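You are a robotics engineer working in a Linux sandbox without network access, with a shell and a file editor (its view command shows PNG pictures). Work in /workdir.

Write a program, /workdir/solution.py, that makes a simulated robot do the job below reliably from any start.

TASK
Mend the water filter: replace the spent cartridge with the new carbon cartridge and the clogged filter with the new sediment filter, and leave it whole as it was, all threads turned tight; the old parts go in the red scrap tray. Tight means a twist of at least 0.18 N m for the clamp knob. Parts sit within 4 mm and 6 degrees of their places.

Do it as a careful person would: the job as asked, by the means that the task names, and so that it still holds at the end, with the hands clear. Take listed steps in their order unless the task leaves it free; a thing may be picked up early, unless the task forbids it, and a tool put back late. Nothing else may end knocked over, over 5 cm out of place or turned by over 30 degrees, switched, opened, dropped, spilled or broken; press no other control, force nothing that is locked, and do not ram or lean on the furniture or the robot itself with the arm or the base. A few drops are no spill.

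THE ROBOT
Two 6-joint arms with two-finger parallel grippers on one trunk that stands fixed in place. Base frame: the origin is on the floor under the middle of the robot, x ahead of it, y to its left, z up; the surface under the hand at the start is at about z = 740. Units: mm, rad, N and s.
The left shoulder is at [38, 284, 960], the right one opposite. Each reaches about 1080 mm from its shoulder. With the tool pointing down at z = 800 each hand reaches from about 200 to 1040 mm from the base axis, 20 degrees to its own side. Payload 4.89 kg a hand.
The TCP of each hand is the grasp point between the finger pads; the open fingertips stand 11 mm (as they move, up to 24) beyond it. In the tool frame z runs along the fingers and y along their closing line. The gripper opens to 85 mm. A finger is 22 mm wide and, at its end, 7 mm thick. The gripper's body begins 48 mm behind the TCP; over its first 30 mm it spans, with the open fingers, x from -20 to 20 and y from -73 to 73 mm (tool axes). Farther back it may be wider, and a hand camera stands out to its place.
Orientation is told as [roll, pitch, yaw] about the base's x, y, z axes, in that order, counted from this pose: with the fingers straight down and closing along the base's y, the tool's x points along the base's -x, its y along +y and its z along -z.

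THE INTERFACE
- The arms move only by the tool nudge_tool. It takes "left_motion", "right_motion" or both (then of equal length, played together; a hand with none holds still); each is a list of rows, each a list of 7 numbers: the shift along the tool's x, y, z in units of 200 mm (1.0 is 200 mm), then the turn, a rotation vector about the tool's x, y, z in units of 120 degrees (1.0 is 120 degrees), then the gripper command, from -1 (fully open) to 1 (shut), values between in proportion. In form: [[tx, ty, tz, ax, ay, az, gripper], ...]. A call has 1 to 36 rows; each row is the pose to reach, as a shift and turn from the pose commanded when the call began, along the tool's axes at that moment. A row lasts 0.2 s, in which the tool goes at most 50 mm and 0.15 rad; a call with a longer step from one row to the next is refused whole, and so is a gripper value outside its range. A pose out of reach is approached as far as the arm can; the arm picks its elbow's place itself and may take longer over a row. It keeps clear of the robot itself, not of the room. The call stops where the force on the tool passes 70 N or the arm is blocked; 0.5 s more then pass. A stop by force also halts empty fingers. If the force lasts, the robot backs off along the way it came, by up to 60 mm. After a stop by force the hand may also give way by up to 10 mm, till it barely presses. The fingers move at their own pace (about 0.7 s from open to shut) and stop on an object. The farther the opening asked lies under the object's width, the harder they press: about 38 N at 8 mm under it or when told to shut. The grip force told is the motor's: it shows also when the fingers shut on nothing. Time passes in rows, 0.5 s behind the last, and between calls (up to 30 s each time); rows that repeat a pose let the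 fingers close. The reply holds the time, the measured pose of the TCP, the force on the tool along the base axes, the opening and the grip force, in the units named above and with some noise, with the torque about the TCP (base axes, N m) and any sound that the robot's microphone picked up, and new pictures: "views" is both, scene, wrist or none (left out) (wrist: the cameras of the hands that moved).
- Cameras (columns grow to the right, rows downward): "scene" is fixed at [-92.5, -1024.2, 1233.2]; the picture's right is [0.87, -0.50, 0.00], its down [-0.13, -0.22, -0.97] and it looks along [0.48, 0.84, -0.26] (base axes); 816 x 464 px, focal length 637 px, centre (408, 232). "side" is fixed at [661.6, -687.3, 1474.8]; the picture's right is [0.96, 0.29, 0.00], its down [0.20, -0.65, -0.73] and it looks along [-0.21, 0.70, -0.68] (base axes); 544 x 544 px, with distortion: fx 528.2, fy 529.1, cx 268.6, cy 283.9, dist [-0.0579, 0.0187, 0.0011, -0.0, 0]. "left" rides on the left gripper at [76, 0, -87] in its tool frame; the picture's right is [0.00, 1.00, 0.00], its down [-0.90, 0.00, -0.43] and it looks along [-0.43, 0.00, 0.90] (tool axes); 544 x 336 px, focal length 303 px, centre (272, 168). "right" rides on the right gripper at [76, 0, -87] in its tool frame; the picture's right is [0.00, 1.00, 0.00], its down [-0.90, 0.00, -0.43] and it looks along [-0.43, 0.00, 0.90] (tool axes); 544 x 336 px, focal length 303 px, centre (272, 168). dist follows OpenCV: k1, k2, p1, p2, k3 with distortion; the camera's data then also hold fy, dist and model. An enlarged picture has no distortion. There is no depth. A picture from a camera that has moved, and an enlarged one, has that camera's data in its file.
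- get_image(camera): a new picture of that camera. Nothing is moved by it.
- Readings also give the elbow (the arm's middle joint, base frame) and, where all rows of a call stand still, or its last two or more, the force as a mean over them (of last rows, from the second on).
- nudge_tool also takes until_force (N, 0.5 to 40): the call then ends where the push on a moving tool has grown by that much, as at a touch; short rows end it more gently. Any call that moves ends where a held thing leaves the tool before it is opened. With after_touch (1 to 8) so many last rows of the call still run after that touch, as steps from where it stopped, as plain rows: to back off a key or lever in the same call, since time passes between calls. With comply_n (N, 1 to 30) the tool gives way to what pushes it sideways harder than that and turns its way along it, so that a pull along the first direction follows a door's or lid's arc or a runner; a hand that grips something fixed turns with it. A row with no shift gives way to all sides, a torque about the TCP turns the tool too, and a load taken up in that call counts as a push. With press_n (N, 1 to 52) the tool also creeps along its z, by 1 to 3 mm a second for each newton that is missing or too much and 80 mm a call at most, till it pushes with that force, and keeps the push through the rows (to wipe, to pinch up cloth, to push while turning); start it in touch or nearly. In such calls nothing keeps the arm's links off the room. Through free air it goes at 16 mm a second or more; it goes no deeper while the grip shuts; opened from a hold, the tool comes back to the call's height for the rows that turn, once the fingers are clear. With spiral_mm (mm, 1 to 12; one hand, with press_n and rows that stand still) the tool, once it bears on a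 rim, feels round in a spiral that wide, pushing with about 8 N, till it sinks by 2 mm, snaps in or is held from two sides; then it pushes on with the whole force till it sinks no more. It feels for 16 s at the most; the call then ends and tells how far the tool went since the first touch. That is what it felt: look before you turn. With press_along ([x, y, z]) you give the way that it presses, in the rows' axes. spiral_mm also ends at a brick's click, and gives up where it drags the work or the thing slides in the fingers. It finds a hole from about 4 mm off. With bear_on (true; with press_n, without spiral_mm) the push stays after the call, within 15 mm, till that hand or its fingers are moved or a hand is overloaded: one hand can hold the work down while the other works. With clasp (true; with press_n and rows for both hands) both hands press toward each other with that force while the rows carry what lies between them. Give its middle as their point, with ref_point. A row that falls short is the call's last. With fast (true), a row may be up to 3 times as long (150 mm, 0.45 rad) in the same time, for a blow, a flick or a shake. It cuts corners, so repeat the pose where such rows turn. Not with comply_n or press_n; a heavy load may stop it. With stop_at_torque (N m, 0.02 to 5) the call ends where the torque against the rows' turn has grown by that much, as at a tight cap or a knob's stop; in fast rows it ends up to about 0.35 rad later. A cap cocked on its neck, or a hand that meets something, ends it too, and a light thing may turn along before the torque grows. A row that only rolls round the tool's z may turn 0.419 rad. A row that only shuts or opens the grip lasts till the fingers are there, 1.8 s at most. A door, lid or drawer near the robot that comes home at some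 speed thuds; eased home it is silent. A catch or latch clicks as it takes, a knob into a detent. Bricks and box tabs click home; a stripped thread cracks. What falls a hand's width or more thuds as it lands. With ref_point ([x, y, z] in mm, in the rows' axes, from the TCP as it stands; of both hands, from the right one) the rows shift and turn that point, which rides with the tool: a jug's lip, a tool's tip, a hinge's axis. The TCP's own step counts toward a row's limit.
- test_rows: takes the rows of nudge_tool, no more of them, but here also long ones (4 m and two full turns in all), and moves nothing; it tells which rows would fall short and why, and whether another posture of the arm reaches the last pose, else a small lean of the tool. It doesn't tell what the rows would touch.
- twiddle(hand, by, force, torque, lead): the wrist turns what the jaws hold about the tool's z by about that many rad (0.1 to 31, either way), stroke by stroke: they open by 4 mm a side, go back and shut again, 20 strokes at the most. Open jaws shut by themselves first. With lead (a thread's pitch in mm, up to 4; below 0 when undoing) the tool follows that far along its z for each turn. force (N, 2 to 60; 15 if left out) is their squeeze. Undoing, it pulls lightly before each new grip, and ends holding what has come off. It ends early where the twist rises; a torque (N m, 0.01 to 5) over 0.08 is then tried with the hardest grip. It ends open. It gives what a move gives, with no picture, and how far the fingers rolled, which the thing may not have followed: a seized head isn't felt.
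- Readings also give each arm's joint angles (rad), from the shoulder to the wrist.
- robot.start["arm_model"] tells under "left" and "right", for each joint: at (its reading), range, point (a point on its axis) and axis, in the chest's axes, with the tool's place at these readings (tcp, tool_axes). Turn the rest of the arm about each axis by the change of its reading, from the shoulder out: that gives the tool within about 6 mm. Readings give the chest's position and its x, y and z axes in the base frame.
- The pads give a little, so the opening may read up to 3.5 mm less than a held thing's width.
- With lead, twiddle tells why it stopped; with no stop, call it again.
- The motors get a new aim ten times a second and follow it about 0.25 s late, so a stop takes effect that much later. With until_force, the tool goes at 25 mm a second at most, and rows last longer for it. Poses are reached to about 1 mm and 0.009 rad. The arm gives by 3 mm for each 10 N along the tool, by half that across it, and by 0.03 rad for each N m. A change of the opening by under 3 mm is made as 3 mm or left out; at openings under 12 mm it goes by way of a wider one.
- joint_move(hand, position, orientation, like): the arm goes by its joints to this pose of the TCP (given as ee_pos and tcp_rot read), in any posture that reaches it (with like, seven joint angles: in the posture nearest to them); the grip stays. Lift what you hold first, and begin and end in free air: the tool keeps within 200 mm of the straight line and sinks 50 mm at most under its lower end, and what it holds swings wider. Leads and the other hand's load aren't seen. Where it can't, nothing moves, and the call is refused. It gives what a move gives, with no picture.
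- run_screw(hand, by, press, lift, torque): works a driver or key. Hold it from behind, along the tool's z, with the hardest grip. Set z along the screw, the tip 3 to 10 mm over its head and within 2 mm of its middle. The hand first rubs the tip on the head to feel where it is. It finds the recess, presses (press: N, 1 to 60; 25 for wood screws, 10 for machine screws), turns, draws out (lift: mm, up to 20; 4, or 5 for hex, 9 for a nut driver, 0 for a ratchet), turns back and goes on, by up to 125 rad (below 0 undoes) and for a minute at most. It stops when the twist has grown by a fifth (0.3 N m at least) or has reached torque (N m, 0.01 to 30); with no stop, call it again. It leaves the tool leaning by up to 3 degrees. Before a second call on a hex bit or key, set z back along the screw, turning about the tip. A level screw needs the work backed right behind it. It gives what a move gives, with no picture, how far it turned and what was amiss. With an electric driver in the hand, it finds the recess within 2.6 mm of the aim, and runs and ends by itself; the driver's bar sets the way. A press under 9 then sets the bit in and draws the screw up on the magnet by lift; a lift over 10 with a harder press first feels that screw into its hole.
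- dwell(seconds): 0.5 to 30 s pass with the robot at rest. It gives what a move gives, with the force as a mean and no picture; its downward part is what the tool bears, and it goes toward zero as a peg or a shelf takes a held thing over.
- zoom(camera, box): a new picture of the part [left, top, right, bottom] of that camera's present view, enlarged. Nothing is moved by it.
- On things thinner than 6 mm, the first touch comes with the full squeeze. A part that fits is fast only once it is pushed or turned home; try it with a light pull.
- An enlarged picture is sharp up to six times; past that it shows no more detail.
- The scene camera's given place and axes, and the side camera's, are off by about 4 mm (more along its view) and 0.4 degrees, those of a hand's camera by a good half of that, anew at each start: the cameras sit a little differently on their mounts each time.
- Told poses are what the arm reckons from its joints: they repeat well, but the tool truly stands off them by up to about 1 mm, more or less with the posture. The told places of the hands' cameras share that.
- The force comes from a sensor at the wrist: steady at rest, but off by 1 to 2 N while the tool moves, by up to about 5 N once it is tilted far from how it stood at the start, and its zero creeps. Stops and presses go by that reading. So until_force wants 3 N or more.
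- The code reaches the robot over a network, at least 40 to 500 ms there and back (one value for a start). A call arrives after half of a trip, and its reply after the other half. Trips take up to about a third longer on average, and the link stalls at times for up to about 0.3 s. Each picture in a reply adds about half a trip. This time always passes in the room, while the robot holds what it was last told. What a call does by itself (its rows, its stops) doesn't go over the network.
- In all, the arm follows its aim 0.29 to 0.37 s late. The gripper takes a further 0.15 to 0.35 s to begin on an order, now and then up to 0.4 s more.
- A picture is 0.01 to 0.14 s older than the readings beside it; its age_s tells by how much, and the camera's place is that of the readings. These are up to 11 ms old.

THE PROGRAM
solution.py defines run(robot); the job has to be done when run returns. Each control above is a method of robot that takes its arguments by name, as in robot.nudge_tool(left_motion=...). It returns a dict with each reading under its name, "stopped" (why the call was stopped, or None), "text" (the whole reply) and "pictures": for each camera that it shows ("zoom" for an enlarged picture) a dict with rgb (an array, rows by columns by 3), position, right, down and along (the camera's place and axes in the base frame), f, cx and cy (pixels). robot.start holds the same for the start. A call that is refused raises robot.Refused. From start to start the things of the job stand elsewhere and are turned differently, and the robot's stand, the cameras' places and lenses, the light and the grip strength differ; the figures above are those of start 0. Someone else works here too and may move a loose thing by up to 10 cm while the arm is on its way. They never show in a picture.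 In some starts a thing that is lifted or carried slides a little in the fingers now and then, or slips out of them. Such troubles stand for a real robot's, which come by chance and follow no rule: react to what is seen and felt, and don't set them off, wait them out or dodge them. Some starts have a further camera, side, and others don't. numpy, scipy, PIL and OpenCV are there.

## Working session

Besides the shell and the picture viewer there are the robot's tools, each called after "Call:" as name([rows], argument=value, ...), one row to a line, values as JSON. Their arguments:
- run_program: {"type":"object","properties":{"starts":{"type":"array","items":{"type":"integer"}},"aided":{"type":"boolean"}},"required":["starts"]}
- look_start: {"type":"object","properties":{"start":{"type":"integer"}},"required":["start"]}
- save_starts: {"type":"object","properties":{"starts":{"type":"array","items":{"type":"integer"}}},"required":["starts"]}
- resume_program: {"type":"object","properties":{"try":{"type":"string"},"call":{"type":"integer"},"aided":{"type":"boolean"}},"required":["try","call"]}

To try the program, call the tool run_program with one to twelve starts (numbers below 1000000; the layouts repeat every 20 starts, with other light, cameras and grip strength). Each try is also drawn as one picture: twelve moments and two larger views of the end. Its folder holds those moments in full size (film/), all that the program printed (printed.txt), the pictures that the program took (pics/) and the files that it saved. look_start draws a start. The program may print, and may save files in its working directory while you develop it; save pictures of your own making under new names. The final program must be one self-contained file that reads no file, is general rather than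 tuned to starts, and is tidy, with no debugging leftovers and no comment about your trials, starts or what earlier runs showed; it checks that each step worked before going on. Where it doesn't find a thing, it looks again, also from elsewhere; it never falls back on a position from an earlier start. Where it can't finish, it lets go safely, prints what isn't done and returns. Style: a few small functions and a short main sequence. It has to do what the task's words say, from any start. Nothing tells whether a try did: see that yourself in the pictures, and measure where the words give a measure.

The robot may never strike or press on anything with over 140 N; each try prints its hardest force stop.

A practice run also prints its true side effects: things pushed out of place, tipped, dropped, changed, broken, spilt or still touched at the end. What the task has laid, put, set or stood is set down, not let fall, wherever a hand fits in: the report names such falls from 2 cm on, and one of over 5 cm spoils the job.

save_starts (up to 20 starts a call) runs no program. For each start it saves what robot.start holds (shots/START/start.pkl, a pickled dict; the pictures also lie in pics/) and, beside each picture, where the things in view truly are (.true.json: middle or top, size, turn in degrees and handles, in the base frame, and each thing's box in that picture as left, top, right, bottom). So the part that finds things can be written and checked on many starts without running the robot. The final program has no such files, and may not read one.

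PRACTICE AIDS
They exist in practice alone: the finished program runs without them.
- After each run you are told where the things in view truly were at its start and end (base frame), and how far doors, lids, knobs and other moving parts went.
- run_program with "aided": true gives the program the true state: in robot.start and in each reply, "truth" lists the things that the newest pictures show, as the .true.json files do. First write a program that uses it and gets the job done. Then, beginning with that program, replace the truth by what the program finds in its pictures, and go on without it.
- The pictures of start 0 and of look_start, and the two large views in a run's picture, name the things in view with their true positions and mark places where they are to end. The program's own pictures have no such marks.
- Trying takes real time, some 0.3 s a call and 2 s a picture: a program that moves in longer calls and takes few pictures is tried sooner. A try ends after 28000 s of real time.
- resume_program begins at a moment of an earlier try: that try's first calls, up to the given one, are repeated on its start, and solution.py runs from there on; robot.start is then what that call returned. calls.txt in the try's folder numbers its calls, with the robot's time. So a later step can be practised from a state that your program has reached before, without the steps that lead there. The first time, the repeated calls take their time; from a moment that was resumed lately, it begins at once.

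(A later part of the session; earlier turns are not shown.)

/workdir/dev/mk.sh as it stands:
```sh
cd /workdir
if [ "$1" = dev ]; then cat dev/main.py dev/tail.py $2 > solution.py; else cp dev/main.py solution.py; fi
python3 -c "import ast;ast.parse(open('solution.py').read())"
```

```bash
cd /workdir && sed -n 420,900p dev/main.py
```

```text
    def travel(self, place, axes):
        """Goes up, across above everything, and down to the place."""
        if apart(place, self.place) > 12 or abs(axes - self.axes).max() > .15:
            self.rise()
            self.go(at_height(place, max(place[2], self.clear_height())), axes)
        self.go(place, axes)

    def picture(self, hidden=()):
        return View(self.robot.get_image(camera=self.name)['pictures'][self.name], self.mount, hidden)

    def look(self, ignore=()):
        """A picture in which the fingers, the load and the things to ignore are masked."""
        fingers = [corners @ self.axes.T + self.place for corners in finger_corners(self.width)]
        return self.picture(fingers + [thing.points() for thing in (self.held, *ignore) if thing])

    def look_down_on(self, point, height, ignore=()):
        """Takes a picture from above the point, or from as near to there as the arm may go."""
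        place = at_height(point, max(height, self.clear_height())) + [(point[2] - height) / 7, 0, 0]
        self.rise()
        self.move(np.clip(place, [260, -350, 0], [800, 350, 1200]), DOWNWARD)
        return self.look(ignore)

    def park(self):
        self.travel(np.array([380, 350 * self.side, 1150]), DOWNWARD)

    def room(self, place, axes, opening, obstacles):
        """The smallest gap around hand and wrist when they come straight down to this pose."""
        balls = hand_balls(opening)
        balls[:, :3] = balls[:, :3] @ axes.T + place
        balls = np.vstack([balls, wrist_balls(self.side, place, axes)[0]])
        gaps = obstacles - balls[:, None, :3]
        gaps[..., 2] = np.minimum(gaps[..., 2], 0)
        spare = wrist_balls(self.side, at_height(place, CLEAR_HEIGHT + 70), axes)[1]
        return min((np.linalg.norm(gaps, axis=2) - balls[:, 3:]).min(), spare, SIDE_LIMIT - (balls[:, 1] + balls[:, 3]).max())

    def choose(self, poses, opening, obstacles):
        """The pose with the most room, among those that head away from the robot."""
        def merit(pose):
            way = heading(pose[1])
            return abs(way) < 96, min(self.room(*pose, opening, obstacles), 22) - .1 * abs(way + 15 * self.side)
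        best = max(poses, key=merit)
        if self.room(*best, opening, obstacles) < -20:
            raise Trouble(f'there is no room for the {self.name} hand')
        return best


# ---------------------------------------------------------------- the job

class Job:
    def __init__(self, robot):
        self.left, self.right = Arm(robot, 'left', 1), Arm(robot, 'right', -1)
        collar = prism(circle(35.8, 16), -11.3, -.2, blunt=True)
        base = prism(rectangle(74.85, 54.85) + [21.7, 0, 0], -13.6, -13.6)
        spout = grid(32, 6, 4) + [101, 34, 115]
        rod = circle(4, 4) + UP * (ROD_TIP - TABLE - 42)
        self.filter = Thing('water filter', BLUE, 41, 42, np.hstack([collar, base]), turns(6), [spout, rod])
        self.grey = Tray('grey tray', GREY, 100, 14, prism(rectangle(95, 130), -6, -6), turns(4, 180))
        self.red = Tray('red tray', RED, 75, 30, prism(rectangle(84, 74), -28, 0), turns(4, 180))
        self.spent = Part('spent cartridge', DARK, 46, 75, BASE_TOP + 75, 24, tilt=40)
        self.carbon = Part('carbon cartridge', BLUE, 46, 75, BASE_TOP + 75, 24, tilt=40)
        self.clogged = Part('clogged filter', ORANGE, 46, 42, BASE_TOP + 117, 12)
        self.sediment = Part('sediment filter', WHITE, 46, 42, BASE_TOP + 117, 12)
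        self.housing, self.knob = Housing(), Knob()
        self.parts = [self.knob, self.housing, self.clogged, self.spent, self.carbon, self.sediment]

    def seat(self, part):
        return at_height(self.filter.place, part.seat)

    def on_rod(self, part):
        return part.place is not None and apart(part.place, self.filter.place) < 6

    def others(self, part):
        return [other for other in self.parts if other is not part and other.place is not None]

    def obstacles(self, part, place):
        """Points on all the other things; for a place on the rod, without what is right under it."""
        points = np.vstack([thing.points() for thing in (self.filter, self.grey, self.red, *self.others(part))])
        return points[apart(points, place) > 40] if apart(place, self.filter.place) < 6 else points

    def ground(self, points):
        """The points brought down to the table, a tray's floor or the filter's base."""
        raised = 4 * self.grey.covers(points) + 4 * self.red.covers(points) + 30 * self.filter.covers(points)
        return points * [1, 1, 0] + np.multiply.outer(TABLE + raised, UP)

    # Finding things

    def confirm(self, views, thing):
        """Measures the thing where it is thought to be; tells whether it is there."""
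        yaws = [yaw @ thing.axes for yaw in (thing.yaws if thing is self.knob else [STRAIGHT])]
        score, place, axes = best_fit(views, thing, thing.place + grid(6, 6, 1.5), yaws, near(thing.place))
        if score > SEEN:
            thing.place, thing.axes = place, axes
        return score > SEEN

    def best_pose(self, views, thing, area):
        area = area[area[:, 0] < 820]
        area = self.ground(area) if thing in self.parts else area * [1, 1, 0] + TABLE * UP
        guesses = [search(views, thing, area + UP * height, yaws) for height, yaws in thing.poses()]
        if thing in self.parts:
            heights = self.seat(thing) + np.outer([0, 8, 16], UP)
            guesses.append(best_fit(views, thing, heights, thing.yaws, near(self.filter.place)))
        return max(guesses, key=lambda guess: guess[0])

    def find(self, arm, thing):
        """Looks where the thing was last, then over the table; gives the nearer views that had to agree."""
        lookouts, area = [np.array([x, y * arm.side, TABLE]) for x in (560, 340, 700) for y in (180, 0, 360)], grid(300, 360, 4)
        if thing.place is not None:
            lookouts, area = sorted([thing.place, *lookouts], key=lambda p: apart(p, thing.place)), grid(180, 180, 4)
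        ignore = [part for part in self.others(thing) if thing in self.parts and not self.on_rod(part)]
        for lookout in lookouts:
            view = arm.look_down_on(lookout, TABLE + 380, ignore)
            score, place, _ = self.best_pose([view], thing, lookout + area)
            if score > SEEN:
                views = self.look_at(arm, thing, place, ignore)
                score, again, axes = self.best_pose(views, thing, place + grid(30, 30, 2))
                if score > 1.3 * SEEN and apart(again, place) < 30:
                    thing.place, thing.axes = again, axes
                    if thing in self.parts and any(map(thing.reversed_in, views)):
                        thing.reverse()
                    return views
        raise Trouble(f'the {thing.name} was not found')

    def look_at(self, arm, thing, place, ignore):
        """Near views past the hand's load: one of a tray, two of anything else."""
        sides = (-130, 50) if thing in self.parts else (120, -120) if thing is self.filter else (-120 * bool(arm.held),)
        height = TABLE + (290 if thing in self.parts else 330)
        return [arm.look_down_on(place + [0, y * arm.side, 0], height, ignore) for y in sides]

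    def check(self, arm, thing):
        """Measures a tray or the filter again; the parts on the rod go along with the filter."""
        stack = [part for part in self.parts if self.on_rod(part) and part is not arm.held]
        if not self.confirm(self.look_at(arm, thing, thing.place, stack), thing):
            self.find(arm, thing)
        for part in stack:
            part.place = at_height(self.filter.place, part.place[2])

    def calibrate(self, arm):
        """Finds how the camera sits on the hand from views of the housing's lid from all around."""
        for _ in range(3):
            arm.mount = np.zeros(6)
            views = self.find(arm, self.filter)
            lid = self.seat(self.housing)
            for yaw, offset in ((-90, (0, 0, 110)), (-45, (30, 60, 150)), (0, (0, 0, 100)), (45, (20, -60, 150)), (90, (0, 0, 110))):
                axes = turn(UP * yaw * arm.side) @ DOWNWARD
                arm.move(lid - axes @ offset, axes)
                views.append(arm.look())
            slack = [5, 5, 0, 0, 0, 0, 2, 2, 2, .3, .3, .3]
            lid, _, arm.mount = fit(views, Housing.lid, lid, STRAIGHT, slack, (8, 6, 4, 2.5, 1.5, 1.5))
            self.filter.place = at_height(lid, self.filter.place[2])
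            for part in (self.knob, self.housing, self.clogged, self.spent):
                part.place = self.seat(part)
            if self.confirm([arm.look()], self.housing):
                return
        raise Trouble(f'the {arm.name} camera could not be calibrated')

    # Handling parts

    def grasp_pose(self, arm, part):
        """The best pose in which the hand, at its pitch, has the part between the fingers and clears the ground."""
        points, lean = part.grip_points(arm.pitch), np.radians(arm.pitch)
        back = max(part.bottom() + 3 + 24 * np.cos(lean) + 11 * abs(np.sin(lean)) - points[0, 2], 0) / np.cos(lean)
        step = 180 if part.lying() else 60 if part is self.knob else 6
        ways = [turn(UP * heading(part.axes)) @ yaw @ pitched(arm.pitch) @ DOWNWARD for yaw in turns(step)]
        poses = [(point - axes[:, 2] * back, axes) for point in points for axes in ways]
        return arm.choose(poses, part.width + 22, self.obstacles(part, points[0]))

    def take(self, arm, part):
        """Measures the part from just above it and once more between the fingers, then grips it."""
        place, axes = self.grasp_pose(arm, part)
        arm.opening = min(part.width + 22, 85)
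        arm.travel(place + 80 * UP, axes)
        if not self.confirm([arm.look()], part) and part.upright():
            raise Trouble(f'the {part.name} is not where it was')
        place, axes = self.grasp_pose(arm, part)
        arm.travel(place + 80 * UP, axes)
        if arm.feel(place, axes) > (12 if part.lying() else 3):
            raise Trouble(f'something is in the way of the fingers at the {part.name}')
        if not part.lying():
            arm.go(place, axes, .5)
        if part.upright() and not self.on_rod(part):
            score, seen, _ = best_fit([arm.look()], part, part.place + grid(2, 2, 2), [part.axes], near(part.place))
            if score < .4 * SEEN:
                raise Trouble(f'the {part.name} is not between the fingers')
            part.place = seen if score > SEEN else part.place
        arm.set_opening(part.width - 12)
        if not -4 < arm.width - part.width < 6:
            raise Trouble(f'the grip on the {part.name} failed')

    def unscrew(self, arm):
        for _ in range(5):
            if 'come off' in arm.twiddle(by=-31, lead=-THREAD_PITCH):
                self.knob.place = at_height(self.knob.place, ROD_TIP + 15)
                self.knob.axes = arm.axes @ DOWNWARD
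                return
        raise Trouble('the clamp knob did not come off')

    def lift(self, arm, part, pitch):
        arm.pitch = pitch
        self.take(arm, part)
        on_rod = self.on_rod(part)
        if on_rod and part is self.knob:
            self.unscrew(arm)
        arm.carry(part)
        if arm.feel(arm.place + UP * (ROD_TIP + 15 - part.bottom() if on_rod else 30), arm.axes, 12) > 5:
            raise Trouble(f'the {part.name} is stuck')

    def measure_slide(self, arm, part):
        """Sees how far the part has slid down in the fingers."""
        most = np.clip(part.points()[:, 2].max() - arm.place[2] + 22, 0, 45)
        places = part.place + np.outer(np.arange(-most, 8), UP)
        score, place, _ = best_fit([arm.picture()], part, places, [part.axes], near(part.place), (1, 1, 3))
        if score > .6 * SEEN:
            part.place = at_height(part.place, place[2])
        arm.carry(part)

    def put_pose(self, arm, part, spot, yaws):
        """The best pose in which the hand, at its pitch, lets the held part rest on that spot."""
        poses, held = [], (part.points() - arm.place) @ arm.axes
        for yaw in yaws:
            axes = yaw @ pitched(arm.pitch) @ DOWNWARD
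            low, high = (held @ axes.T).min(0), (held @ axes.T).max(0)
            poses.append((spot - at_height((low + high) / 2, low[2]), axes))
        return arm.choose(poses, part.width + 14, self.obstacles(part, spot))

    def release(self, arm):
        """Slackens the grip first, so that the part settles between the fingers, then opens and rises."""
        arm.held = None
        for gap in (2, 12):
            arm.set_opening(max(arm.opening, arm.width + gap))
        arm.feel(arm.place + 45 * UP, arm.axes)
        arm.move(arm.place + 35 * UP, arm.axes)

    def lower(self, arm, part, place, axes, floor):
        """Lowers the part till it touches; tells whether it has come down to that floor."""
        highest = floor + (4 if part is self.knob else 7)
        arm.feel(place - 6 * UP, axes)
        if part.bottom() > highest:
            self.measure_slide(arm, part)
        if part.bottom() > highest:
            return False
        part.place = part.place + UP * (floor - part.bottom())
        return True

    def set_down(self, arm, part, spot, yaws):
        place, axes = self.put_pose(arm, part, spot, yaws)
        arm.travel(place + 95 * UP, axes)
        self.measure_slide(arm, part)
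        return self.lower(arm, part, place, axes, spot[2])

    def set_on_tray(self, arm, part, tray):
        """Sets the part on the spot that is farthest from everything else; if that is blocked, on the next."""
        spots = self.ground((grid(45, 75, 15) if tray is self.grey else grid(36, 0, 72)) @ tray.axes.T + tray.place)
        others = np.vstack([thing.points() for thing in (self.filter, *self.others(part))])
        gaps = apart(spots[:, None], others).min(1)
        for _ in range(2):
            spot = spots[gaps.argmax()]
            if self.set_down(arm, part, spot, turns(6)):
                return
            gaps = np.minimum(gaps, 25 + apart(spots, spot) / 3)

    def slip_on(self, arm, part):
        """Lowers the part over the rod; where it catches, it tries again a little to each side."""
        foot = self.seat(part) + UP * (8 * (part is self.knob) - part.height)
        place, axes = self.put_pose(arm, part, foot, turns(6))
        arm.travel(place + UP * (CLEAR_HEIGHT + 10 - foot[2]), axes)
        self.measure_slide(arm, part)
        for offset in (0, *circle(1.2, 6), *circle(2.4, 10), *circle(3.6, 12)):
            arm.go(at_height(place + offset, arm.place[2] + 4), axes, .4)
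            if self.lower(arm, part, place + offset, axes, foot[2]):
                return
        raise Trouble(f'the {part.name} does not go on the rod')

    def tighten(self, arm):
        """Takes the knob by its full height, turns it down and proves the twist with a short turn."""
        knob, arm.held = self.knob, None
        arm.set_opening(knob.width + 10)
        arm.feel(at_height(self.filter.place, knob.place[2] + 4), arm.axes)
        for _ in range(4):
            if 'torque asked' in arm.twiddle(by=18, lead=THREAD_PITCH, torque=TIGHT):
                break
        idle = arm.twist
        arm.set_opening(knob.width - 12)
        for _ in range(6):
            if arm.twist - idle < TIGHT:
                arm.nudge(spin=UP)
        if arm.twist - idle < .85 * TIGHT:
            raise Trouble('the clamp knob is not tight')
        knob.place, knob.axes = self.seat(knob), arm.axes @ DOWNWARD

    def placed(self, part, goal):
        if goal is self.filter:
            return np.linalg.norm(part.place - self.seat(part)) < 3.5
        return goal.covers(part.points()).all() and part.bottom() < TABLE + 20

    def put(self, arm, part, goal):
        self.check(arm, goal)
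        if goal is not self.filter:
            self.set_on_tray(arm, part, goal)
        else:
            self.slip_on(arm, part)
            if part is self.knob:
                self.tighten(arm)
        self.release(arm)

    def turn_over(self, arm, part):
        """One move to right a fallen part: to the bench with its top pointing away, or up by a quarter turn."""
        ahead = turn(UP * BENCH_HEADING)
        ready = apart(part.place, BENCH) < 90 and part.axes[:, 2] @ (ahead[:, 0] - UP) > .9
        self.lift(arm, part, -50 if ready else 0)
        arm.pitch = 40 if ready else 0
        if ready and part.lying():
            return self.put(arm, part, self.grey)
        backward = part.axes[:, 2] @ arm.axes[:, 0] > .9
        arm.travel(at_height(BENCH, arm.clear_height()), DOWNWARD)
        self.set_down(arm, part, BENCH, [turn(UP * 180 * backward) @ ahead])
        self.release(arm)

    def back_off(self, arm):
        """After trouble: sets what the hand still holds on a tray, or lets go of it where it is stuck."""
        if arm.held and arm.feel(at_height(arm.place, arm.clear_height()), arm.axes, 12) < 40:
            return self.put(arm, arm.held, self.grey if arm is self.left else self.red)
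        self.release(arm)

    def recover(self, arm, part, goal):
        """Finds the part again and, unless it is scrap, stands it up."""
        self.back_off(arm)
        self.check(arm, self.filter)
        self.find(arm, part)
        for _ in range(5):
            if part.upright() or goal is self.red:
                return
            self.turn_over(arm, part)
            self.find(arm, part)
        raise Trouble(f'the {part.name} could not be stood up')

    def bring(self, arm, part, goal):
        """Brings the part to a tray or onto the rod and sees that it is there, starting over after trouble."""
        trouble = None
        for _ in range(6):
            try:
                if trouble:
                    self.recover(arm, part, goal)
                    if part is not self.knob and self.placed(part, goal):
                        return
                self.lift(arm, part, part.tilt * part.upright())
                self.put(arm, part, goal)
                if self.confirm([arm.look()], part) and self.placed(part, goal):
                    return
                raise Trouble(f'the {part.name} is not in its place')
            except Trouble as error:
                trouble = error
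        raise trouble

    # The steps of the job

    def survey(self):
        self.left.park()
        self.calibrate(self.right)
        self.find(self.right, self.red)
        self.right.park()
        self.calibrate(self.left)
        for thing in (self.grey, self.carbon, self.sediment):
            self.find(self.left, thing)

    def open_filter(self):
        for part in (self.knob, self.housing):
            self.bring(self.left, part, self.grey)
        self.left.park()

    def scrap_old_parts(self):
        for part in (self.clogged, self.spent):
            self.bring(self.right, part, self.red)
        self.right.park()

    def fit_new_parts(self):
        for part in (self.carbon, self.sediment):
            self.bring(self.left, part, self.filter)

    def close_filter(self):
        for part in (self.housing, self.knob):
            self.bring(self.left, part, self.filter)
        self.left.park()

    def give_up(self):
        for arm in (self.left, self.right):
            with suppress(Trouble):
                self.back_off(arm)
            with suppress(Trouble):
                if arm.held:
                    arm.feel(at_height(arm.place, TABLE), arm.axes)
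                    self.release(arm)
                arm.park()


def run(robot):
    job = Job(robot)
    steps = [job.survey, job.open_filter, job.scrap_old_parts, job.fit_new_parts, job.close_filter]
    try:
        while steps:
            steps[0]()
            steps.pop(0)
        print('The filter is mended.')
    except (Trouble, robot.Refused) as trouble:
        job.give_up()
        print(f'Not done, because {trouble}:', ', '.join(step.__name__.replace('_', ' ') for step in steps))
```

```bash
cd /workdir && cat dev/tail.py && cat dev/lg.sh && (python3 -m pyflakes dev/main.py || true) && awk 'length>130' dev/main.py | wc -l && sh dev/mk.sh dev && wc -l solution.py
```

```text
# ======================= practice logging =======================
import pickle, time, traceback
LOG, DATA, STATE = [], [], dict(clock=0, truth={})
def log(*a, show=False):
    s = '%6.1f ' % STATE['clock'] + ' '.join(str(np.round(x, 2).tolist()) if isinstance(x, (np.ndarray, float, np.floating)) else str(x) for x in a)
    LOG.append(s)
    if show: print(s)
def wrap(owner, name, after):
    f = getattr(owner, name) if owner else globals()[name]
    def g(*a, **k):
        r = f(*a, **k); after(r, *a, **k); return r
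    setattr(owner, name, g) if owner else globals().__setitem__(name, g)
NAMES = {'housing': 'clear housing', 'red tray': 'red scrap tray'}
def err(thing, place, axes=None):
    t = STATE['truth'].get(NAMES.get(thing.name, thing.name))
    if not t or place is None: return ''
    c = np.array(t['centre'], float)
    if thing.name == 'water filter': c = at_height(c + turn(UP * t['yaw']) @ [-32.5, 0, 0], 782)
    elif axes is not None: c += axes[:, 2] * thing.height / 2
    elif t['tilt'] < 20: c[2] += thing.height / 2
    return 'err %s tilt %s' % ((place - c).round(1).tolist(), t['tilt'])
_read = Arm.read
def read(self, reply):
    STATE['clock'] = reply['clock']
    s = reply.get('stopped')
    if s: log('   stop', self.name, s[:70], np.array(reply[self.name + '_ee_pos']), np.array(reply[self.name + '_force']), show=not any(k in s for k in ('as much as was asked', 'come off', 'torque asked')))
    self.force = np.array(reply[self.name + '_force']); self.twists = getattr(self, 'twists', [])[-8:] + [reply[self.name + '_moment'][2]]
    return _read(self, reply)
Arm.read = read
class Spy:
    def __init__(s, robot): s.r = robot
    def __getattr__(s, k): return getattr(s.r, k)
    def get_image(s, **k):
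        r = s.r.get_image(**k); STATE['truth'] = {t['name']: t for t in r.get('truth') or [] if 'centre' in t}
        q = dict(r['pictures'][k['camera']]); q['rgb'] = cv2.imencode('.png', q['rgb'])[1]
        arm = getattr(STATE['job'], k['camera'])
        DATA.append(dict(tag='', pic=q, truth=r.get('truth'), p=arm.place, R=arm.axes, w=arm.width, mount=arm.mount, cam=k['camera'], fits=[])); return r
def on_refine(r, view, thing, *a, **k):
    DATA[-1]['fits'].append((thing.name, *r)); DATA[-1]['n'] = len(view); DATA[-1]['known'] = {p.name: (p.place, p.axes) for p in (STATE['job'].filter, STATE['job'].grey, STATE['job'].red, *STATE['job'].parts)}; log('  #%d' % (len(DATA) - 1), thing.name, 'q', float(r[0]), r[1], 'ax', r[2][:, 2], 'yaw', round(heading(r[2])), err(thing, r[1], r[2]))
wrap(None, 'best_fit', on_refine)
wrap(Job, '__init__', lambda r, j, robot: STATE.update(job=j))
wrap(Job, 'calibrate', lambda r, j, arm: log('mount', arm.name, arm.mount, err(j.filter, j.filter.place)))
wrap(Job, 'find', lambda r, j, arm, t: log('found', t.name, t.place, t.axes[:, 2], err(t, t.place, t.axes)))
wrap(Job, 'take', lambda r, j, arm, t, *a: log('took', t.name, arm.place, 'w', arm.width, 'F', arm.force))
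wrap(Job, 'measure_slide', lambda r, j, arm, t: log('  #%d slide' % (len(DATA) - 1), t.name, 'top over tcp', t.place[2] - arm.place[2], 'z', t.place[2], err(t, t.place, t.axes)))
wrap(Job, 'slip_on', lambda r, j, arm, t: log('on', t.name, t.place - j.seat(t), 'F', arm.force))
wrap(Job, 'tighten', lambda r, j, arm: log('tight', arm.twists, arm.place))
wrap(Job, 'bring', lambda r, j, arm, t, g: log('BROUGHT', t.name, t.place - j.seat(t) if g is j.filter else t.place))
def on_choose(r, arm, poses, opening, obstacles):
    log('  pose', r[0], 'heading', np.degrees(np.arctan2(-r[1][0, 1], r[1][1, 1])), 'room', float(arm.room(*r, opening, obstacles)))
wrap(Arm, 'choose', on_choose)
def trouble_init(self, text): Exception.__init__(self, text); log('TROUBLE', text, show=True)
Trouble.__init__ = trouble_init
_run = run
def run(robot):
    t = time.process_time()
    try: _run(Spy(robot))
    except Exception: log(traceback.format_exc()[-900:], show=True)
    finally:
        log('cpu', time.process_time() - t, 'pics', len(DATA))
        open('log.txt', 'w').write('\n'.join(LOG)); pickle.dump(DATA, open('data.pkl', 'wb'))
# lg.sh run t0 t1
awk -v a=$2 -v b=$3 '$1>=a && $1<=b' /workdir/runs/$1/log.txt | sed 's/ax \[-\?0.0, -\?0.0, 1.0\] //; s/ tilt 0//; s/stopped in row . (.* hand): the force on the tool changed by as mu[a-z]*/touch/; s/  */ /g' | cut -c1-150
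4
887 solution.py
python3.13: No module named pyflakes
```

Call:
run_program(starts=[122,123,124,125,126,127,128,129,130,131,132,133])

```text
start 122: the program ran to its end; ended at 938 s after 322 calls; force stops 0; side effects: none; picture: runs/032_start122/film.png
truly, at the start (base frame, mm): water filter middle [445.0, 45.0, 827.0], turned -93.0 degrees; carbon cartridge middle [547.0, 251.0, 781.0], turned -93.0 degrees; sediment filter middle [552.0, 340.0, 765.0], turned -93.0 degrees; clear housing middle [447.0, 77.0, 834.0], turned -93.0 degrees; clamp knob middle [447.0, 77.0, 909.0], turned -93.0 degrees; spent cartridge middle [447.0, 77.0, 807.0], turned -93.0 degrees; clogged filter middle [447.0, 77.0, 866.0], turned -93.0 degrees; filter scrap top [488.0, -256.0, 744.0], turned -111.0 degrees; red scrap tray middle [488.0, -256.0, 755.0], turned -111.0 degrees; grey tray middle [629.0, 291.0, 747.0], turned -93.0 degrees; leaflet middle [872.0, -64.0, 873.0], turned -93.0 degrees
truly, at the end (base frame, mm): water filter middle [445.0, 45.0, 827.0], turned -94.0 degrees; carbon cartridge middle [446.0, 78.0, 807.0], turned -142.0 degrees; sediment filter middle [446.0, 77.0, 866.0], turned -131.0 degrees; clear housing middle [447.0, 78.0, 834.0], turned -82.0 degrees; clamp knob middle [447.0, 78.0, 909.0], turned -98.0 degrees; spent cartridge middle [498.0, -221.0, 781.0], turned -46.0 degrees; clogged filter middle [472.0, -290.0, 765.0], turned -32.0 degrees; filter scrap top [488.0, -256.0, 744.0], turned -111.0 degrees; red scrap tray middle [488.0, -256.0, 755.0], turned -111.0 degrees
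The filter is mended.

start 123: the program ran to its end; ended at 845 s after 316 calls; force stops 0; side effects: none; picture: runs/032_start123/film.png
truly, at the start (base frame, mm): water filter middle [576.0, -30.0, 827.0], turned -79.0 degrees; carbon cartridge middle [538.0, 224.0, 781.0], turned -101.0 degrees; sediment filter middle [554.0, 312.0, 765.0], turned -101.0 degrees; clear housing middle [569.0, 2.0, 834.0], turned -79.0 degrees; clamp knob middle [569.0, 2.0, 909.0], turned -79.0 degrees; spent cartridge middle [569.0, 2.0, 807.0], turned -79.0 degrees; clogged filter middle [569.0, 2.0, 866.0], turned -79.0 degrees; filter scrap top [581.0, -267.0, 744.0], turned -75.0 degrees; red scrap tray middle [581.0, -267.0, 755.0], turned -75.0 degrees; grey tray middle [625.0, 253.0, 747.0], turned -101.0 degrees; leaflet middle [878.0, -116.0, 873.0], turned -90.0 degrees
truly, at the end (base frame, mm): water filter middle [575.0, -30.0, 827.0], turned -79.0 degrees; carbon cartridge middle [570.0, 2.0, 807.0], turned -141.0 degrees; sediment filter middle [568.0, 2.0, 866.0], turned -117.0 degrees; clear housing middle [569.0, 3.0, 834.0], turned -75.0 degrees; clamp knob middle [569.0, 2.0, 909.0], turned -98.0 degrees; spent cartridge middle [568.0, -232.0, 781.0], turned -149.0 degrees; clogged filter middle [588.0, -303.0, 765.0], turned 9.0 degrees; filter scrap top [581.0, -267.0, 744.0], turned -75.0 degrees
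The filter is mended.

start 124: the program ran to its end; ended at 857 s after 346 calls; force stops 0; side effects: none; picture: runs/032_start124/film.png
truly, at the start (base frame, mm): water filter middle [561.0, -35.0, 827.0], turned -60.0 degrees; carbon cartridge middle [527.0, 196.0, 781.0], turned -85.0 degrees; sediment filter middle [519.0, 286.0, 765.0], turned -85.0 degrees; clear housing middle [545.0, -7.0, 834.0], turned -60.0 degrees; clamp knob middle [545.0, -7.0, 909.0], turned -60.0 degrees; spent cartridge middle [545.0, -7.0, 807.0], turned -60.0 degrees; clogged filter middle [545.0, -7.0, 866.0], turned -60.0 degrees; filter scrap top [561.0, -291.0, 744.0], turned -80.0 degrees; grey tray middle [603.0, 248.0, 747.0], turned -85.0 degrees; red scrap tray middle [561.0, -291.0, 755.0], turned -80.0 degrees; leaflet middle [892.0, -22.0, 873.0], turned -101.0 degrees
truly, at the end (base frame, mm): water filter middle [561.0, -35.0, 827.0], turned -60.0 degrees; carbon cartridge middle [545.0, -5.0, 807.0], turned -140.0 degrees; sediment filter middle [544.0, -5.0, 866.0], turned -48.0 degrees; clear housing middle [545.0, -6.0, 834.0], turned -53.0 degrees; clamp knob middle [545.0, -6.0, 909.0], turned -119.0 degrees; spent cartridge middle [551.0, -255.0, 781.0], turned -132.0 degrees; clogged filter middle [563.0, -326.0, 765.0], turned 5.0 degrees; filter scrap top [561.0, -291.0, 744.0], turned -80.0 degrees; red scrap tray middle [561.0, -291.0, 755.0], turned -80.0 degrees
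The filter is mended.

start 125: the program ran to its end; ended at 864 s after 311 calls; force stops 0; side effects: none; picture: runs/032_start125/film.png
truly, at the start (base frame, mm): water filter middle [573.0, -27.0, 827.0], turned -117.0 degrees; carbon cartridge middle [581.0, 185.0, 781.0], turned -86.0 degrees; sediment filter middle [574.0, 275.0, 765.0], turned -86.0 degrees; clear housing middle [588.0, 2.0, 834.0], turned -117.0 degrees; clamp knob middle [588.0, 2.0, 909.0], turned -117.0 degrees; spent cartridge middle [588.0, 2.0, 807.0], turned -117.0 degrees; clogged filter middle [588.0, 2.0, 866.0], turned -117.0 degrees; filter scrap top [680.0, -265.0, 744.0], turned -89.0 degrees; red scrap tray middle [680.0, -265.0, 755.0], turned -89.0 degrees; grey tray middle [657.0, 236.0, 747.0], turned -86.0 degrees
truly, at the end (base frame, mm): water filter middle [573.0, -26.0, 827.0], turned -117.0 degrees; carbon cartridge middle [588.0, 3.0, 807.0], turned -144.0 degrees; sediment filter middle [587.0, 4.0, 866.0], turned -153.0 degrees; clear housing middle [587.0, 3.0, 834.0], turned -118.0 degrees; clamp knob middle [588.0, 3.0, 909.0], turned -156.0 degrees; spent cartridge middle [676.0, -226.0, 781.0], turned -24.0 degrees; clogged filter middle [678.0, -299.0, 765.0], turned -75.0 degrees; filter scrap top [680.0, -265.0, 744.0], turned -89.0 degrees
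The filter is mended.

start 126: the program ran to its end; ended at 954 s after 314 calls; force stops 0; side effects: none; picture: runs/032_start126/film.png
truly, at the start (base frame, mm): water filter middle [704.0, -26.0, 827.0], turned -119.0 degrees; carbon cartridge middle [560.0, 203.0, 781.0], turned -78.0 degrees; sediment filter middle [541.0, 291.0, 765.0], turned -78.0 degrees; clear housing middle [720.0, 2.0, 834.0], turned -119.0 degrees; clamp knob middle [720.0, 2.0, 909.0], turned -119.0 degrees; spent cartridge middle [720.0, 2.0, 807.0], turned -119.0 degrees; clogged filter middle [720.0, 2.0, 866.0], turned -119.0 degrees; filter scrap top [687.0, -269.0, 744.0], turned -55.0 degrees; grey tray middle [629.0, 264.0, 747.0], turned -78.0 degrees; red scrap tray middle [687.0, -269.0, 755.0], turned -55.0 degrees
truly, at the end (base frame, mm): water filter middle [704.0, -26.0, 827.0], turned -119.0 degrees; carbon cartridge middle [720.0, 2.0, 807.0], turned -144.0 degrees; sediment filter middle [719.0, 2.0, 866.0], turned -64.0 degrees; clear housing middle [719.0, 3.0, 834.0], turned -117.0 degrees; clamp knob middle [720.0, 3.0, 909.0], turned -157.0 degrees; spent cartridge middle [666.0, -240.0, 781.0], turned -127.0 degrees; clogged filter middle [707.0, -301.0, 765.0], turned -179.0 degrees; filter scrap top [687.0, -269.0, 744.0], turned -55.0 degrees
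The filter is mended.

start 127: the program ran to its end; ended at 949 s after 321 calls; force stops 0; side effects: none; picture: runs/032_start127/film.png
truly, at the start (base frame, mm): water filter middle [676.0, -29.0, 827.0], turned -68.0 degrees; carbon cartridge middle [576.0, 188.0, 781.0], turned -99.0 degrees; sediment filter middle [590.0, 277.0, 765.0], turned -99.0 degrees; clear housing middle [664.0, 1.0, 834.0], turned -68.0 degrees; clamp knob middle [664.0, 1.0, 909.0], turned -68.0 degrees; spent cartridge middle [664.0, 1.0, 807.0], turned -68.0 degrees; clogged filter middle [664.0, 1.0, 866.0], turned -68.0 degrees; filter scrap top [598.0, -288.0, 744.0], turned -96.0 degrees; grey tray middle [662.0, 220.0, 747.0], turned -99.0 degrees; red scrap tray middle [598.0, -288.0, 755.0], turned -96.0 degrees
truly, at the end (base frame, mm): water filter middle [676.0, -29.0, 827.0], turned -68.0 degrees; carbon cartridge middle [664.0, 1.0, 807.0], turned -140.0 degrees; sediment filter middle [662.0, 1.0, 866.0], turned -140.0 degrees; clear housing middle [663.0, 1.0, 834.0], turned -64.0 degrees; clamp knob middle [664.0, 1.0, 909.0], turned -96.0 degrees; spent cartridge middle [601.0, -251.0, 781.0], turned -24.0 degrees; clogged filter middle [593.0, -324.0, 765.0], turned -18.0 degrees; filter scrap top [598.0, -288.0, 744.0], turned -96.0 degrees
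The filter is mended.

start 128: the program ran to its end; ended at 840 s after 356 calls; force stops 0; side effects: none; picture: runs/032_start128/film.png
truly, at the start (base frame, mm): water filter middle [469.0, 3.0, 827.0], turned -67.0 degrees; carbon cartridge middle [490.0, 236.0, 781.0], turned -101.0 degrees; sediment filter middle [506.0, 325.0, 765.0], turned -101.0 degrees; clear housing middle [457.0, 33.0, 834.0], turned -67.0 degrees; clamp knob middle [457.0, 33.0, 909.0], turned -67.0 degrees; spent cartridge middle [457.0, 33.0, 807.0], turned -67.0 degrees; clogged filter middle [457.0, 33.0, 866.0], turned -67.0 degrees; filter scrap top [584.0, -243.0, 744.0], turned -54.0 degrees; grey tray middle [577.0, 266.0, 747.0], turned -101.0 degrees; red scrap tray middle [584.0, -243.0, 755.0], turned -54.0 degrees
truly, at the end (base frame, mm): water filter middle [469.0, 3.0, 827.0], turned -67.0 degrees; carbon cartridge middle [457.0, 32.0, 807.0], turned -144.0 degrees; sediment filter middle [457.0, 33.0, 866.0], turned -118.0 degrees; clear housing middle [456.0, 33.0, 834.0], turned -60.0 degrees; clamp knob middle [457.0, 33.0, 909.0], turned -96.0 degrees; spent cartridge middle [562.0, -214.0, 781.0], turned -110.0 degrees; clogged filter middle [605.0, -274.0, 765.0], turned -111.0 degrees; filter scrap top [584.0, -243.0, 744.0], turned -54.0 degrees
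 596.7 TROUBLE the clamp knob is not where it was
The filter is mended.

start 129: the program ran to its end; ended at 843 s after 308 calls; force stops 0; side effects: none; picture: runs/032_start129/film.png
truly, at the start (base frame, mm): water filter middle [502.0, -16.0, 827.0], turned -100.0 degrees; carbon cartridge middle [493.0, 207.0, 781.0], turned -79.0 degrees; sediment filter middle [477.0, 296.0, 765.0], turned -79.0 degrees; clear housing middle [508.0, 16.0, 834.0], turned -100.0 degrees; clamp knob middle [508.0, 16.0, 909.0], turned -100.0 degrees; spent cartridge middle [508.0, 16.0, 807.0], turned -100.0 degrees; clogged filter middle [508.0, 16.0, 866.0], turned -100.0 degrees; filter scrap top [553.0, -251.0, 744.0], turned -101.0 degrees; grey tray middle [564.0, 266.0, 747.0], turned -79.0 degrees; red scrap tray middle [553.0, -251.0, 755.0], turned -101.0 degrees; leaflet middle [807.0, -93.0, 873.0], turned -95.0 degrees
truly, at the end (base frame, mm): water filter middle [502.0, -16.0, 827.0], turned -100.0 degrees; carbon cartridge middle [508.0, 16.0, 807.0], turned -142.0 degrees; sediment filter middle [508.0, 16.0, 866.0], turned -89.0 degrees; clear housing middle [508.0, 16.0, 834.0], turned -103.0 degrees; clamp knob middle [508.0, 16.0, 909.0], turned -97.0 degrees; spent cartridge middle [558.0, -214.0, 781.0], turned -34.0 degrees; clogged filter middle [545.0, -285.0, 765.0], turned -83.0 degrees; filter scrap top [553.0, -251.0, 744.0], turned -101.0 degrees; red scrap tray middle [553.0, -251.0, 755.0], turned -101.0 degrees
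The filter is mended.

start 130: the program ran to its end; ended at 834 s after 333 calls; force stops 0; side effects: none; picture: runs/032_start130/film.png
truly, at the start (base frame, mm): water filter middle [695.0, -44.0, 827.0], turned -128.0 degrees; carbon cartridge middle [586.0, 172.0, 781.0], turned -101.0 degrees; sediment filter middle [602.0, 261.0, 765.0], turned -101.0 degrees; clear housing middle [715.0, -18.0, 834.0], turned -128.0 degrees; clamp knob middle [715.0, -18.0, 909.0], turned -128.0 degrees; spent cartridge middle [715.0, -18.0, 807.0], turned -128.0 degrees; clogged filter middle [715.0, -18.0, 866.0], turned -128.0 degrees; filter scrap top [627.0, -281.0, 744.0], turned -90.0 degrees; red scrap tray middle [627.0, -281.0, 755.0], turned -90.0 degrees; grey tray middle [672.0, 202.0, 747.0], turned -101.0 degrees
truly, at the end (base frame, mm): water filter middle [695.0, -44.0, 827.0], turned -128.0 degrees; carbon cartridge middle [716.0, -18.0, 807.0], turned -154.0 degrees; sediment filter middle [716.0, -18.0, 866.0], turned -92.0 degrees; clear housing middle [715.0, -18.0, 834.0], turned -120.0 degrees; clamp knob middle [715.0, -18.0, 909.0], turned -157.0 degrees; spent cartridge middle [625.0, -243.0, 781.0], turned -30.0 degrees; clogged filter middle [624.0, -316.0, 765.0], turned -81.0 degrees; filter scrap top [627.0, -281.0, 744.0], turned -90.0 degrees
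The filter is mended.

start 131: the program ran to its end; ended at 829 s after 308 calls; force stops 0; side effects: none; picture: runs/032_start131/film.png
truly, at the start (base frame, mm): water filter middle [591.0, -25.0, 827.0], turned -66.0 degrees; carbon cartridge middle [520.0, 185.0, 781.0], turned -90.0 degrees; sediment filter middle [520.0, 275.0, 765.0], turned -90.0 degrees; clear housing middle [578.0, 5.0, 834.0], turned -66.0 degrees; clamp knob middle [578.0, 5.0, 909.0], turned -66.0 degrees; spent cartridge middle [578.0, 5.0, 807.0], turned -66.0 degrees; clogged filter middle [578.0, 5.0, 866.0], turned -66.0 degrees; filter scrap top [632.0, -308.0, 744.0], turned -115.0 degrees; grey tray middle [600.0, 229.0, 747.0], turned -90.0 degrees
truly, at the end (base frame, mm): water filter middle [591.0, -25.0, 827.0], turned -66.0 degrees; carbon cartridge middle [579.0, 5.0, 807.0], turned -132.0 degrees; sediment filter middle [577.0, 6.0, 866.0], turned -83.0 degrees; clear housing middle [578.0, 6.0, 834.0], turned -60.0 degrees; clamp knob middle [578.0, 5.0, 909.0], turned -99.0 degrees; spent cartridge middle [649.0, -275.0, 781.0], turned -39.0 degrees; clogged filter middle [616.0, -340.0, 765.0], turned -34.0 degrees; filter scrap top [632.0, -308.0, 744.0], turned -115.0 degrees
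The filter is mended.

start 132: the program ran to its end; ended at 871 s after 312 calls; force stops 0; side effects: none; picture: runs/032_start132/film.png
truly, at the start (base frame, mm): water filter middle [568.0, -52.0, 827.0], turned -107.0 degrees; carbon cartridge middle [529.0, 217.0, 781.0], turned -109.0 degrees; sediment filter middle [559.0, 302.0, 765.0], turned -109.0 degrees; clear housing middle [577.0, -21.0, 834.0], turned -107.0 degrees; clamp knob middle [577.0, -21.0, 909.0], turned -107.0 degrees; spent cartridge middle [577.0, -21.0, 807.0], turned -107.0 degrees; clogged filter middle [577.0, -21.0, 866.0], turned -107.0 degrees; filter scrap top [600.0, -301.0, 744.0], turned -69.0 degrees; grey tray middle [619.0, 233.0, 747.0], turned -109.0 degrees; red scrap tray middle [600.0, -301.0, 755.0], turned -69.0 degrees
truly, at the end (base frame, mm): water filter middle [567.0, -52.0, 827.0], turned -106.0 degrees; carbon cartridge middle [576.0, -21.0, 807.0], turned -140.0 degrees; sediment filter middle [576.0, -19.0, 866.0], turned -134.0 degrees; clear housing middle [576.0, -21.0, 834.0], turned -107.0 degrees; clamp knob middle [576.0, -21.0, 909.0], turned -155.0 degrees; spent cartridge middle [585.0, -266.0, 781.0], turned -142.0 degrees; clogged filter middle [610.0, -335.0, 765.0], turned 164.0 degrees; filter scrap top [600.0, -301.0, 744.0], turned -69.0 degrees
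The filter is mended.

start 133: the program ran to its end; ended at 863 s after 310 calls; force stops 0; side effects: none; picture: runs/032_start133/film.png
truly, at the start (base frame, mm): water filter middle [693.0, 19.0, 827.0], turned -62.0 degrees; carbon cartridge middle [563.0, 207.0, 781.0], turned -91.0 degrees; sediment filter middle [565.0, 297.0, 765.0], turned -91.0 degrees; clear housing middle [678.0, 48.0, 834.0], turned -62.0 degrees; clamp knob middle [678.0, 48.0, 909.0], turned -62.0 degrees; spent cartridge middle [678.0, 48.0, 807.0], turned -62.0 degrees; clogged filter middle [678.0, 48.0, 866.0], turned -62.0 degrees; filter scrap top [653.0, -263.0, 744.0], turned -100.0 degrees; grey tray middle [644.0, 250.0, 747.0], turned -91.0 degrees; red scrap tray middle [653.0, -263.0, 755.0], turned -100.0 degrees
truly, at the end (base frame, mm): water filter middle [693.0, 19.0, 827.0], turned -62.0 degrees; carbon cartridge middle [679.0, 48.0, 807.0], turned -138.0 degrees; sediment filter middle [678.0, 49.0, 866.0], turned -119.0 degrees; clear housing middle [678.0, 48.0, 834.0], turned -62.0 degrees; clamp knob middle [678.0, 48.0, 909.0], turned -96.0 degrees; spent cartridge middle [656.0, -228.0, 781.0], turned -19.0 degrees; clogged filter middle [643.0, -299.0, 765.0], turned -15.0 degrees; filter scrap top [653.0, -263.0, 744.0], turned -100.0 degrees
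The filter is mended.
```

```bash
cd /workdir && for d in runs/032_*; do echo -n "$d "; grep ' tight' $d/log.txt | cut -c1-140; done; sh dev/lg.sh 032_start128 570 660
```

```text
runs/032_start122  925.4 tight [0.01, 0.03, -0.02, 0.01, 0.0, 0.16, 0.19, 0.03, 0.3] [446.7, 77.3, 927.4]
runs/032_start123  834.2 tight [-0.02, 0.0, 0.0, -0.01, -0.06, 0.15, 0.18, 0.16, 0.3] [568.8, 2.1, 928.4]
runs/032_start124  846.4 tight [-0.03, 0.02, -0.02, -0.02, -0.04, -0.02, -0.02, 0.0, 0.27] [544.6, -6.7, 927.9]
runs/032_start125  852.5 tight [0.02, -0.01, 0.01, 0.01, 0.01, 0.01, 0.01, 0.05, 0.32] [587.8, 2.3, 927.0]
runs/032_start126  940.0 tight [-0.02, 0.01, 0.0, -0.02, 0.01, 0.0, -0.02, -0.13, 0.29] [719.5, 2.8, 928.0]
runs/032_start127  936.2 tight [0.0, -0.01, 0.0, -0.01, 0.0, -0.01, -0.1, 0.21, 0.34] [663.6, 1.1, 926.2]
runs/032_start128  830.2 tight [0.02, 0.02, -0.01, 0.01, 0.0, 0.0, 0.02, 0.05, 0.32] [456.6, 32.8, 928.8]
runs/032_start129  832.2 tight [0.05, 0.03, 0.03, 0.03, 0.04, 0.03, 0.07, 0.27, 0.46] [507.9, 16.2, 928.0]
runs/032_start130  823.1 tight [0.01, 0.01, 0.01, 0.02, -0.01, 0.0, -0.01, 0.07, 0.38] [714.8, -17.9, 925.7]
runs/032_start131  818.6 tight [0.01, -0.02, -0.02, -0.02, -0.03, -0.01, -0.2, 0.11, 0.46] [577.3, 5.2, 924.8]
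runs/032_start132  858.4 tight [0.02, 0.01, 0.02, 0.02, 0.01, 0.02, 0.02, 0.02, 0.4] [576.7, -20.6, 927.6]
runs/032_start133  850.8 tight [0.0, 0.01, -0.01, 0.0, 0.0, 0.01, 0.13, 0.22, 0.37] [677.8, 49.1, 928.0]
 573.8 stop left touch [459.1, 31.7, 897.6] [-0.9, 0.7, -0.7]
 573.8 #62 housing q 0.43 [458.44, 30.9, 918.24] ax [0.01, -0.0, 1.0] yaw 0 
 573.8 #62 slide housing top over tcp 20.64 z 918.24 
 579.0 stop left touch [458.4, 32.6, 896.2] [0.1, 0.0, -1.1]
 579.0 #63 housing q 0.48 [457.46, 32.17, 916.85] ax [0.01, -0.0, 1.0] yaw 0 
 579.0 #63 slide housing top over tcp 20.65 z 916.85 
 584.6 stop left touch [456.9, 32.8, 878.5] [0.3, -0.2, 0.5]
 584.6 on housing [-0.54, 1.02, 0.29] F [0.3, -0.2, 0.5]
 591.2 #64 housing q 0.66 [456.53, 32.95, 898.29] ax [0.01, 0.0, 1.0] yaw -2 
 591.2 BROUGHT housing [-0.42, 0.96, 0.29]
 591.2 pose [653.6, 251.76, 771.0] heading -8.44 room 42.99
 596.7 #65 clamp knob q 0.19 [652.67, 251.56, 767.0] yaw 13 
 596.7 TROUBLE the clamp knob is not where it was
 609.6 #67 water filter q 0.62 [456.93, 31.8, 782.0] yaw -67 
 612.5 #68 clamp knob q 0.86 [654.48, 251.48, 767.0] yaw 45 
 612.5 #68 clamp knob q 0.75 [809.55, 220.9, 755.5] ax [-0.9, 0.44, 0.0] yaw 154 
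 612.5 #68 clamp knob q 0.0 [456.93, 31.8, 921.0] yaw 0 
 617.9 #70 clamp knob q 0.79 [654.12, 251.5, 767.0] yaw 44 
 617.9 #70 clamp knob q 0.47 [650.5, 258.91, 759.5] ax [-0.43, 0.9, 0.0] yaw 115 
 617.9 #70 clamp knob q 0.0 [456.93, 31.8, 921.0] yaw 0 
 617.9 found clamp knob [654.12, 251.5, 767.0] [0.0, 0.0, 1.0] 
 617.9 pose [654.12, 251.5, 771.0] heading -16.28 room 40.59
 623.3 #71 clamp knob q 0.75 [653.96, 251.53, 767.0] yaw 47 
 623.3 pose [653.96, 251.53, 771.0] heading -12.93 room 42.46
 632.7 #72 clamp knob q 0.67 [653.82, 251.6, 767.0] yaw 47 
 634.4 took clamp knob [654.0, 251.6, 770.6] w 30.8 F [-0.4, 0.3, -0.2]
 642.5 #74 water filter q 0.64 [456.93, 31.62, 782.0] yaw -67 
 642.5 pose [457.17, 31.63, 932.7] heading -12.0 room 56.02
 644.3 #75 clamp knob q 0.52 [457.28, 32.47, 985.9] yaw 48 
 644.3 #75 slide clamp knob top over tcp -2.0 z 985.9 
 652.2 stop left touch [457.0, 32.3, 929.8] [-3.4, 3.1, 1.5]
 652.2 on clamp knob [-0.13, 0.72, 8.18] F [-3.4, 3.1, 1.5]
```

View /workdir/runs/032_start128/film.png

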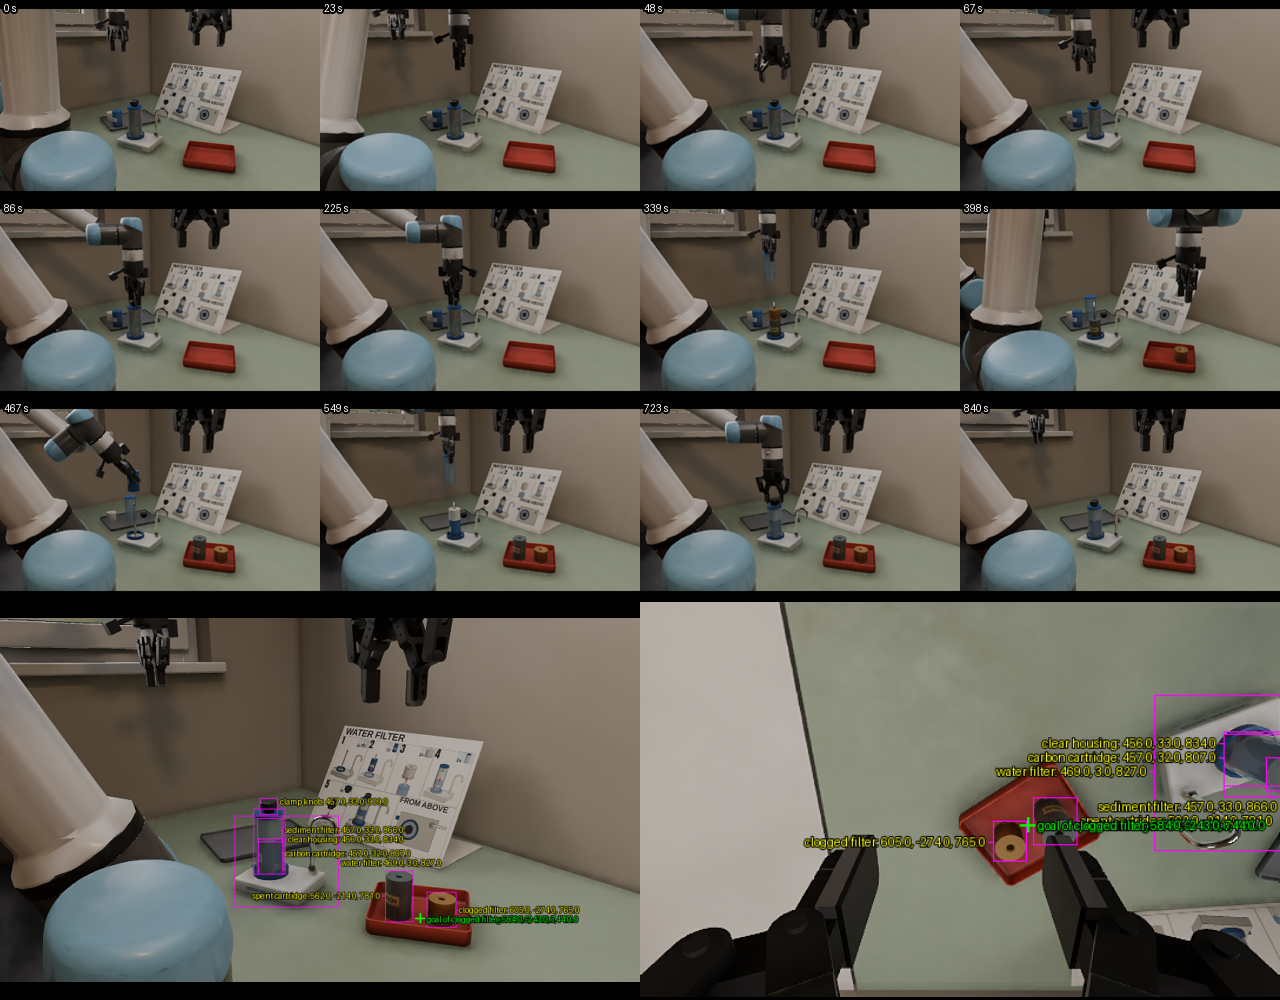

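```bash
cd /workdir && cp dev/main.py dev/main_d.py && cat dev/x4.py && cat dev/sh2.py
```

```text
_lift = Job.lift
def lift(self, arm, part, pitch):
    _lift(self, arm, part, pitch)
    if 'rng' not in STATE:
        STATE['rng'] = np.random.default_rng(int(abs(self.filter.place[0]) * 100)); STATE['n'] = 0
        STATE['which'] = STATE['rng'].choice(8, 2, replace=False, p=np.array([1, .25, .5, .25, 5, 3, 3.5, 1.5]) / 15); STATE['done'] = []
    rng = STATE['rng']
    key = (part.name, self.on_rod(part) or part.place[2] > 915 and apart(part.place, self.filter.place) < 10)
    order = [('clamp knob', True), ('housing', True), ('clogged filter', True), ('spent cartridge', True), ('carbon cartridge', False), ('sediment filter', False), ('housing', False), ('clamp knob', False)]
    if key in order and order.index(key) in STATE['which'] and key not in STATE['done']:
        STATE['done'].append(key)
        tip = turn(np.append(rng.uniform(-9, 9, 2), 0)) if not key[1] or part is self.knob else STRAIGHT
        arm.move(arm.place + UP * rng.uniform(50, 150) * (not key[1] or part is self.knob) + (rng.uniform(-8, 8, 3) if key[1] else 0), tip @ arm.axes)
        arm.held = None; arm.set_opening(85); arm.opening = part.width - 12; arm.nudge(rows=4)
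        raise Trouble('TEST DROP ' + part.name)
Job.lift = lift
# python3 sh2.py cols scale run:idx,idx   -> v.png with the fits drawn
import sys,pickle; sys.path.insert(0,'/workdir')
from tools import *
exec(open('/workdir/dev/main.py').read())
class R: start=start(0)
J=Job(R); TH={t.name:t for t in (J.filter,J.grey,J.red,*J.parts)}
def load_view(d):
    pic=dict(d['pic']); pic['rgb']=cv2.imdecode(pic['rgb'],1)
    return View(pic,d['mount'],[c@d['R'].T+d['p'] for c in finger_corners(d['w'])]),pic['rgb'].copy()
def draw(im,V,shape,c,M,col=(0,255,0),s=1):
    for u in V.outline(shape,c[None],M)[2]: cv2.circle(im,tuple(((u+.5)*s*16-8).astype(int).tolist()),9,col,-1,cv2.LINE_AA,4)
if __name__=='__main__':
  ims=[]; s=float(sys.argv[2])
  for a in sys.argv[3:]:
    r,idx=a.split(':'); D=pickle.load(open(f'/workdir/runs/{r}/data.pkl','rb'))
    for i in idx.split(','):
        d=D[int(i)]; V,im=load_view(d); im=cv2.resize(im,None,fx=s,fy=s,interpolation=cv2.INTER_CUBIC)
        if d['fits']:
            n,q,c,M=max(d['fits'],key=lambda f:f[1]); draw(im,V,TH[n].edges(M),c,M,s=s); cv2.putText(im,'%s %s %.2f'%(i,n,q),(5,15),0,.5,(255,255,0))
        ims.append(im)
  sheet(ims,int(sys.argv[1]),'/workdir/v.png')
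```

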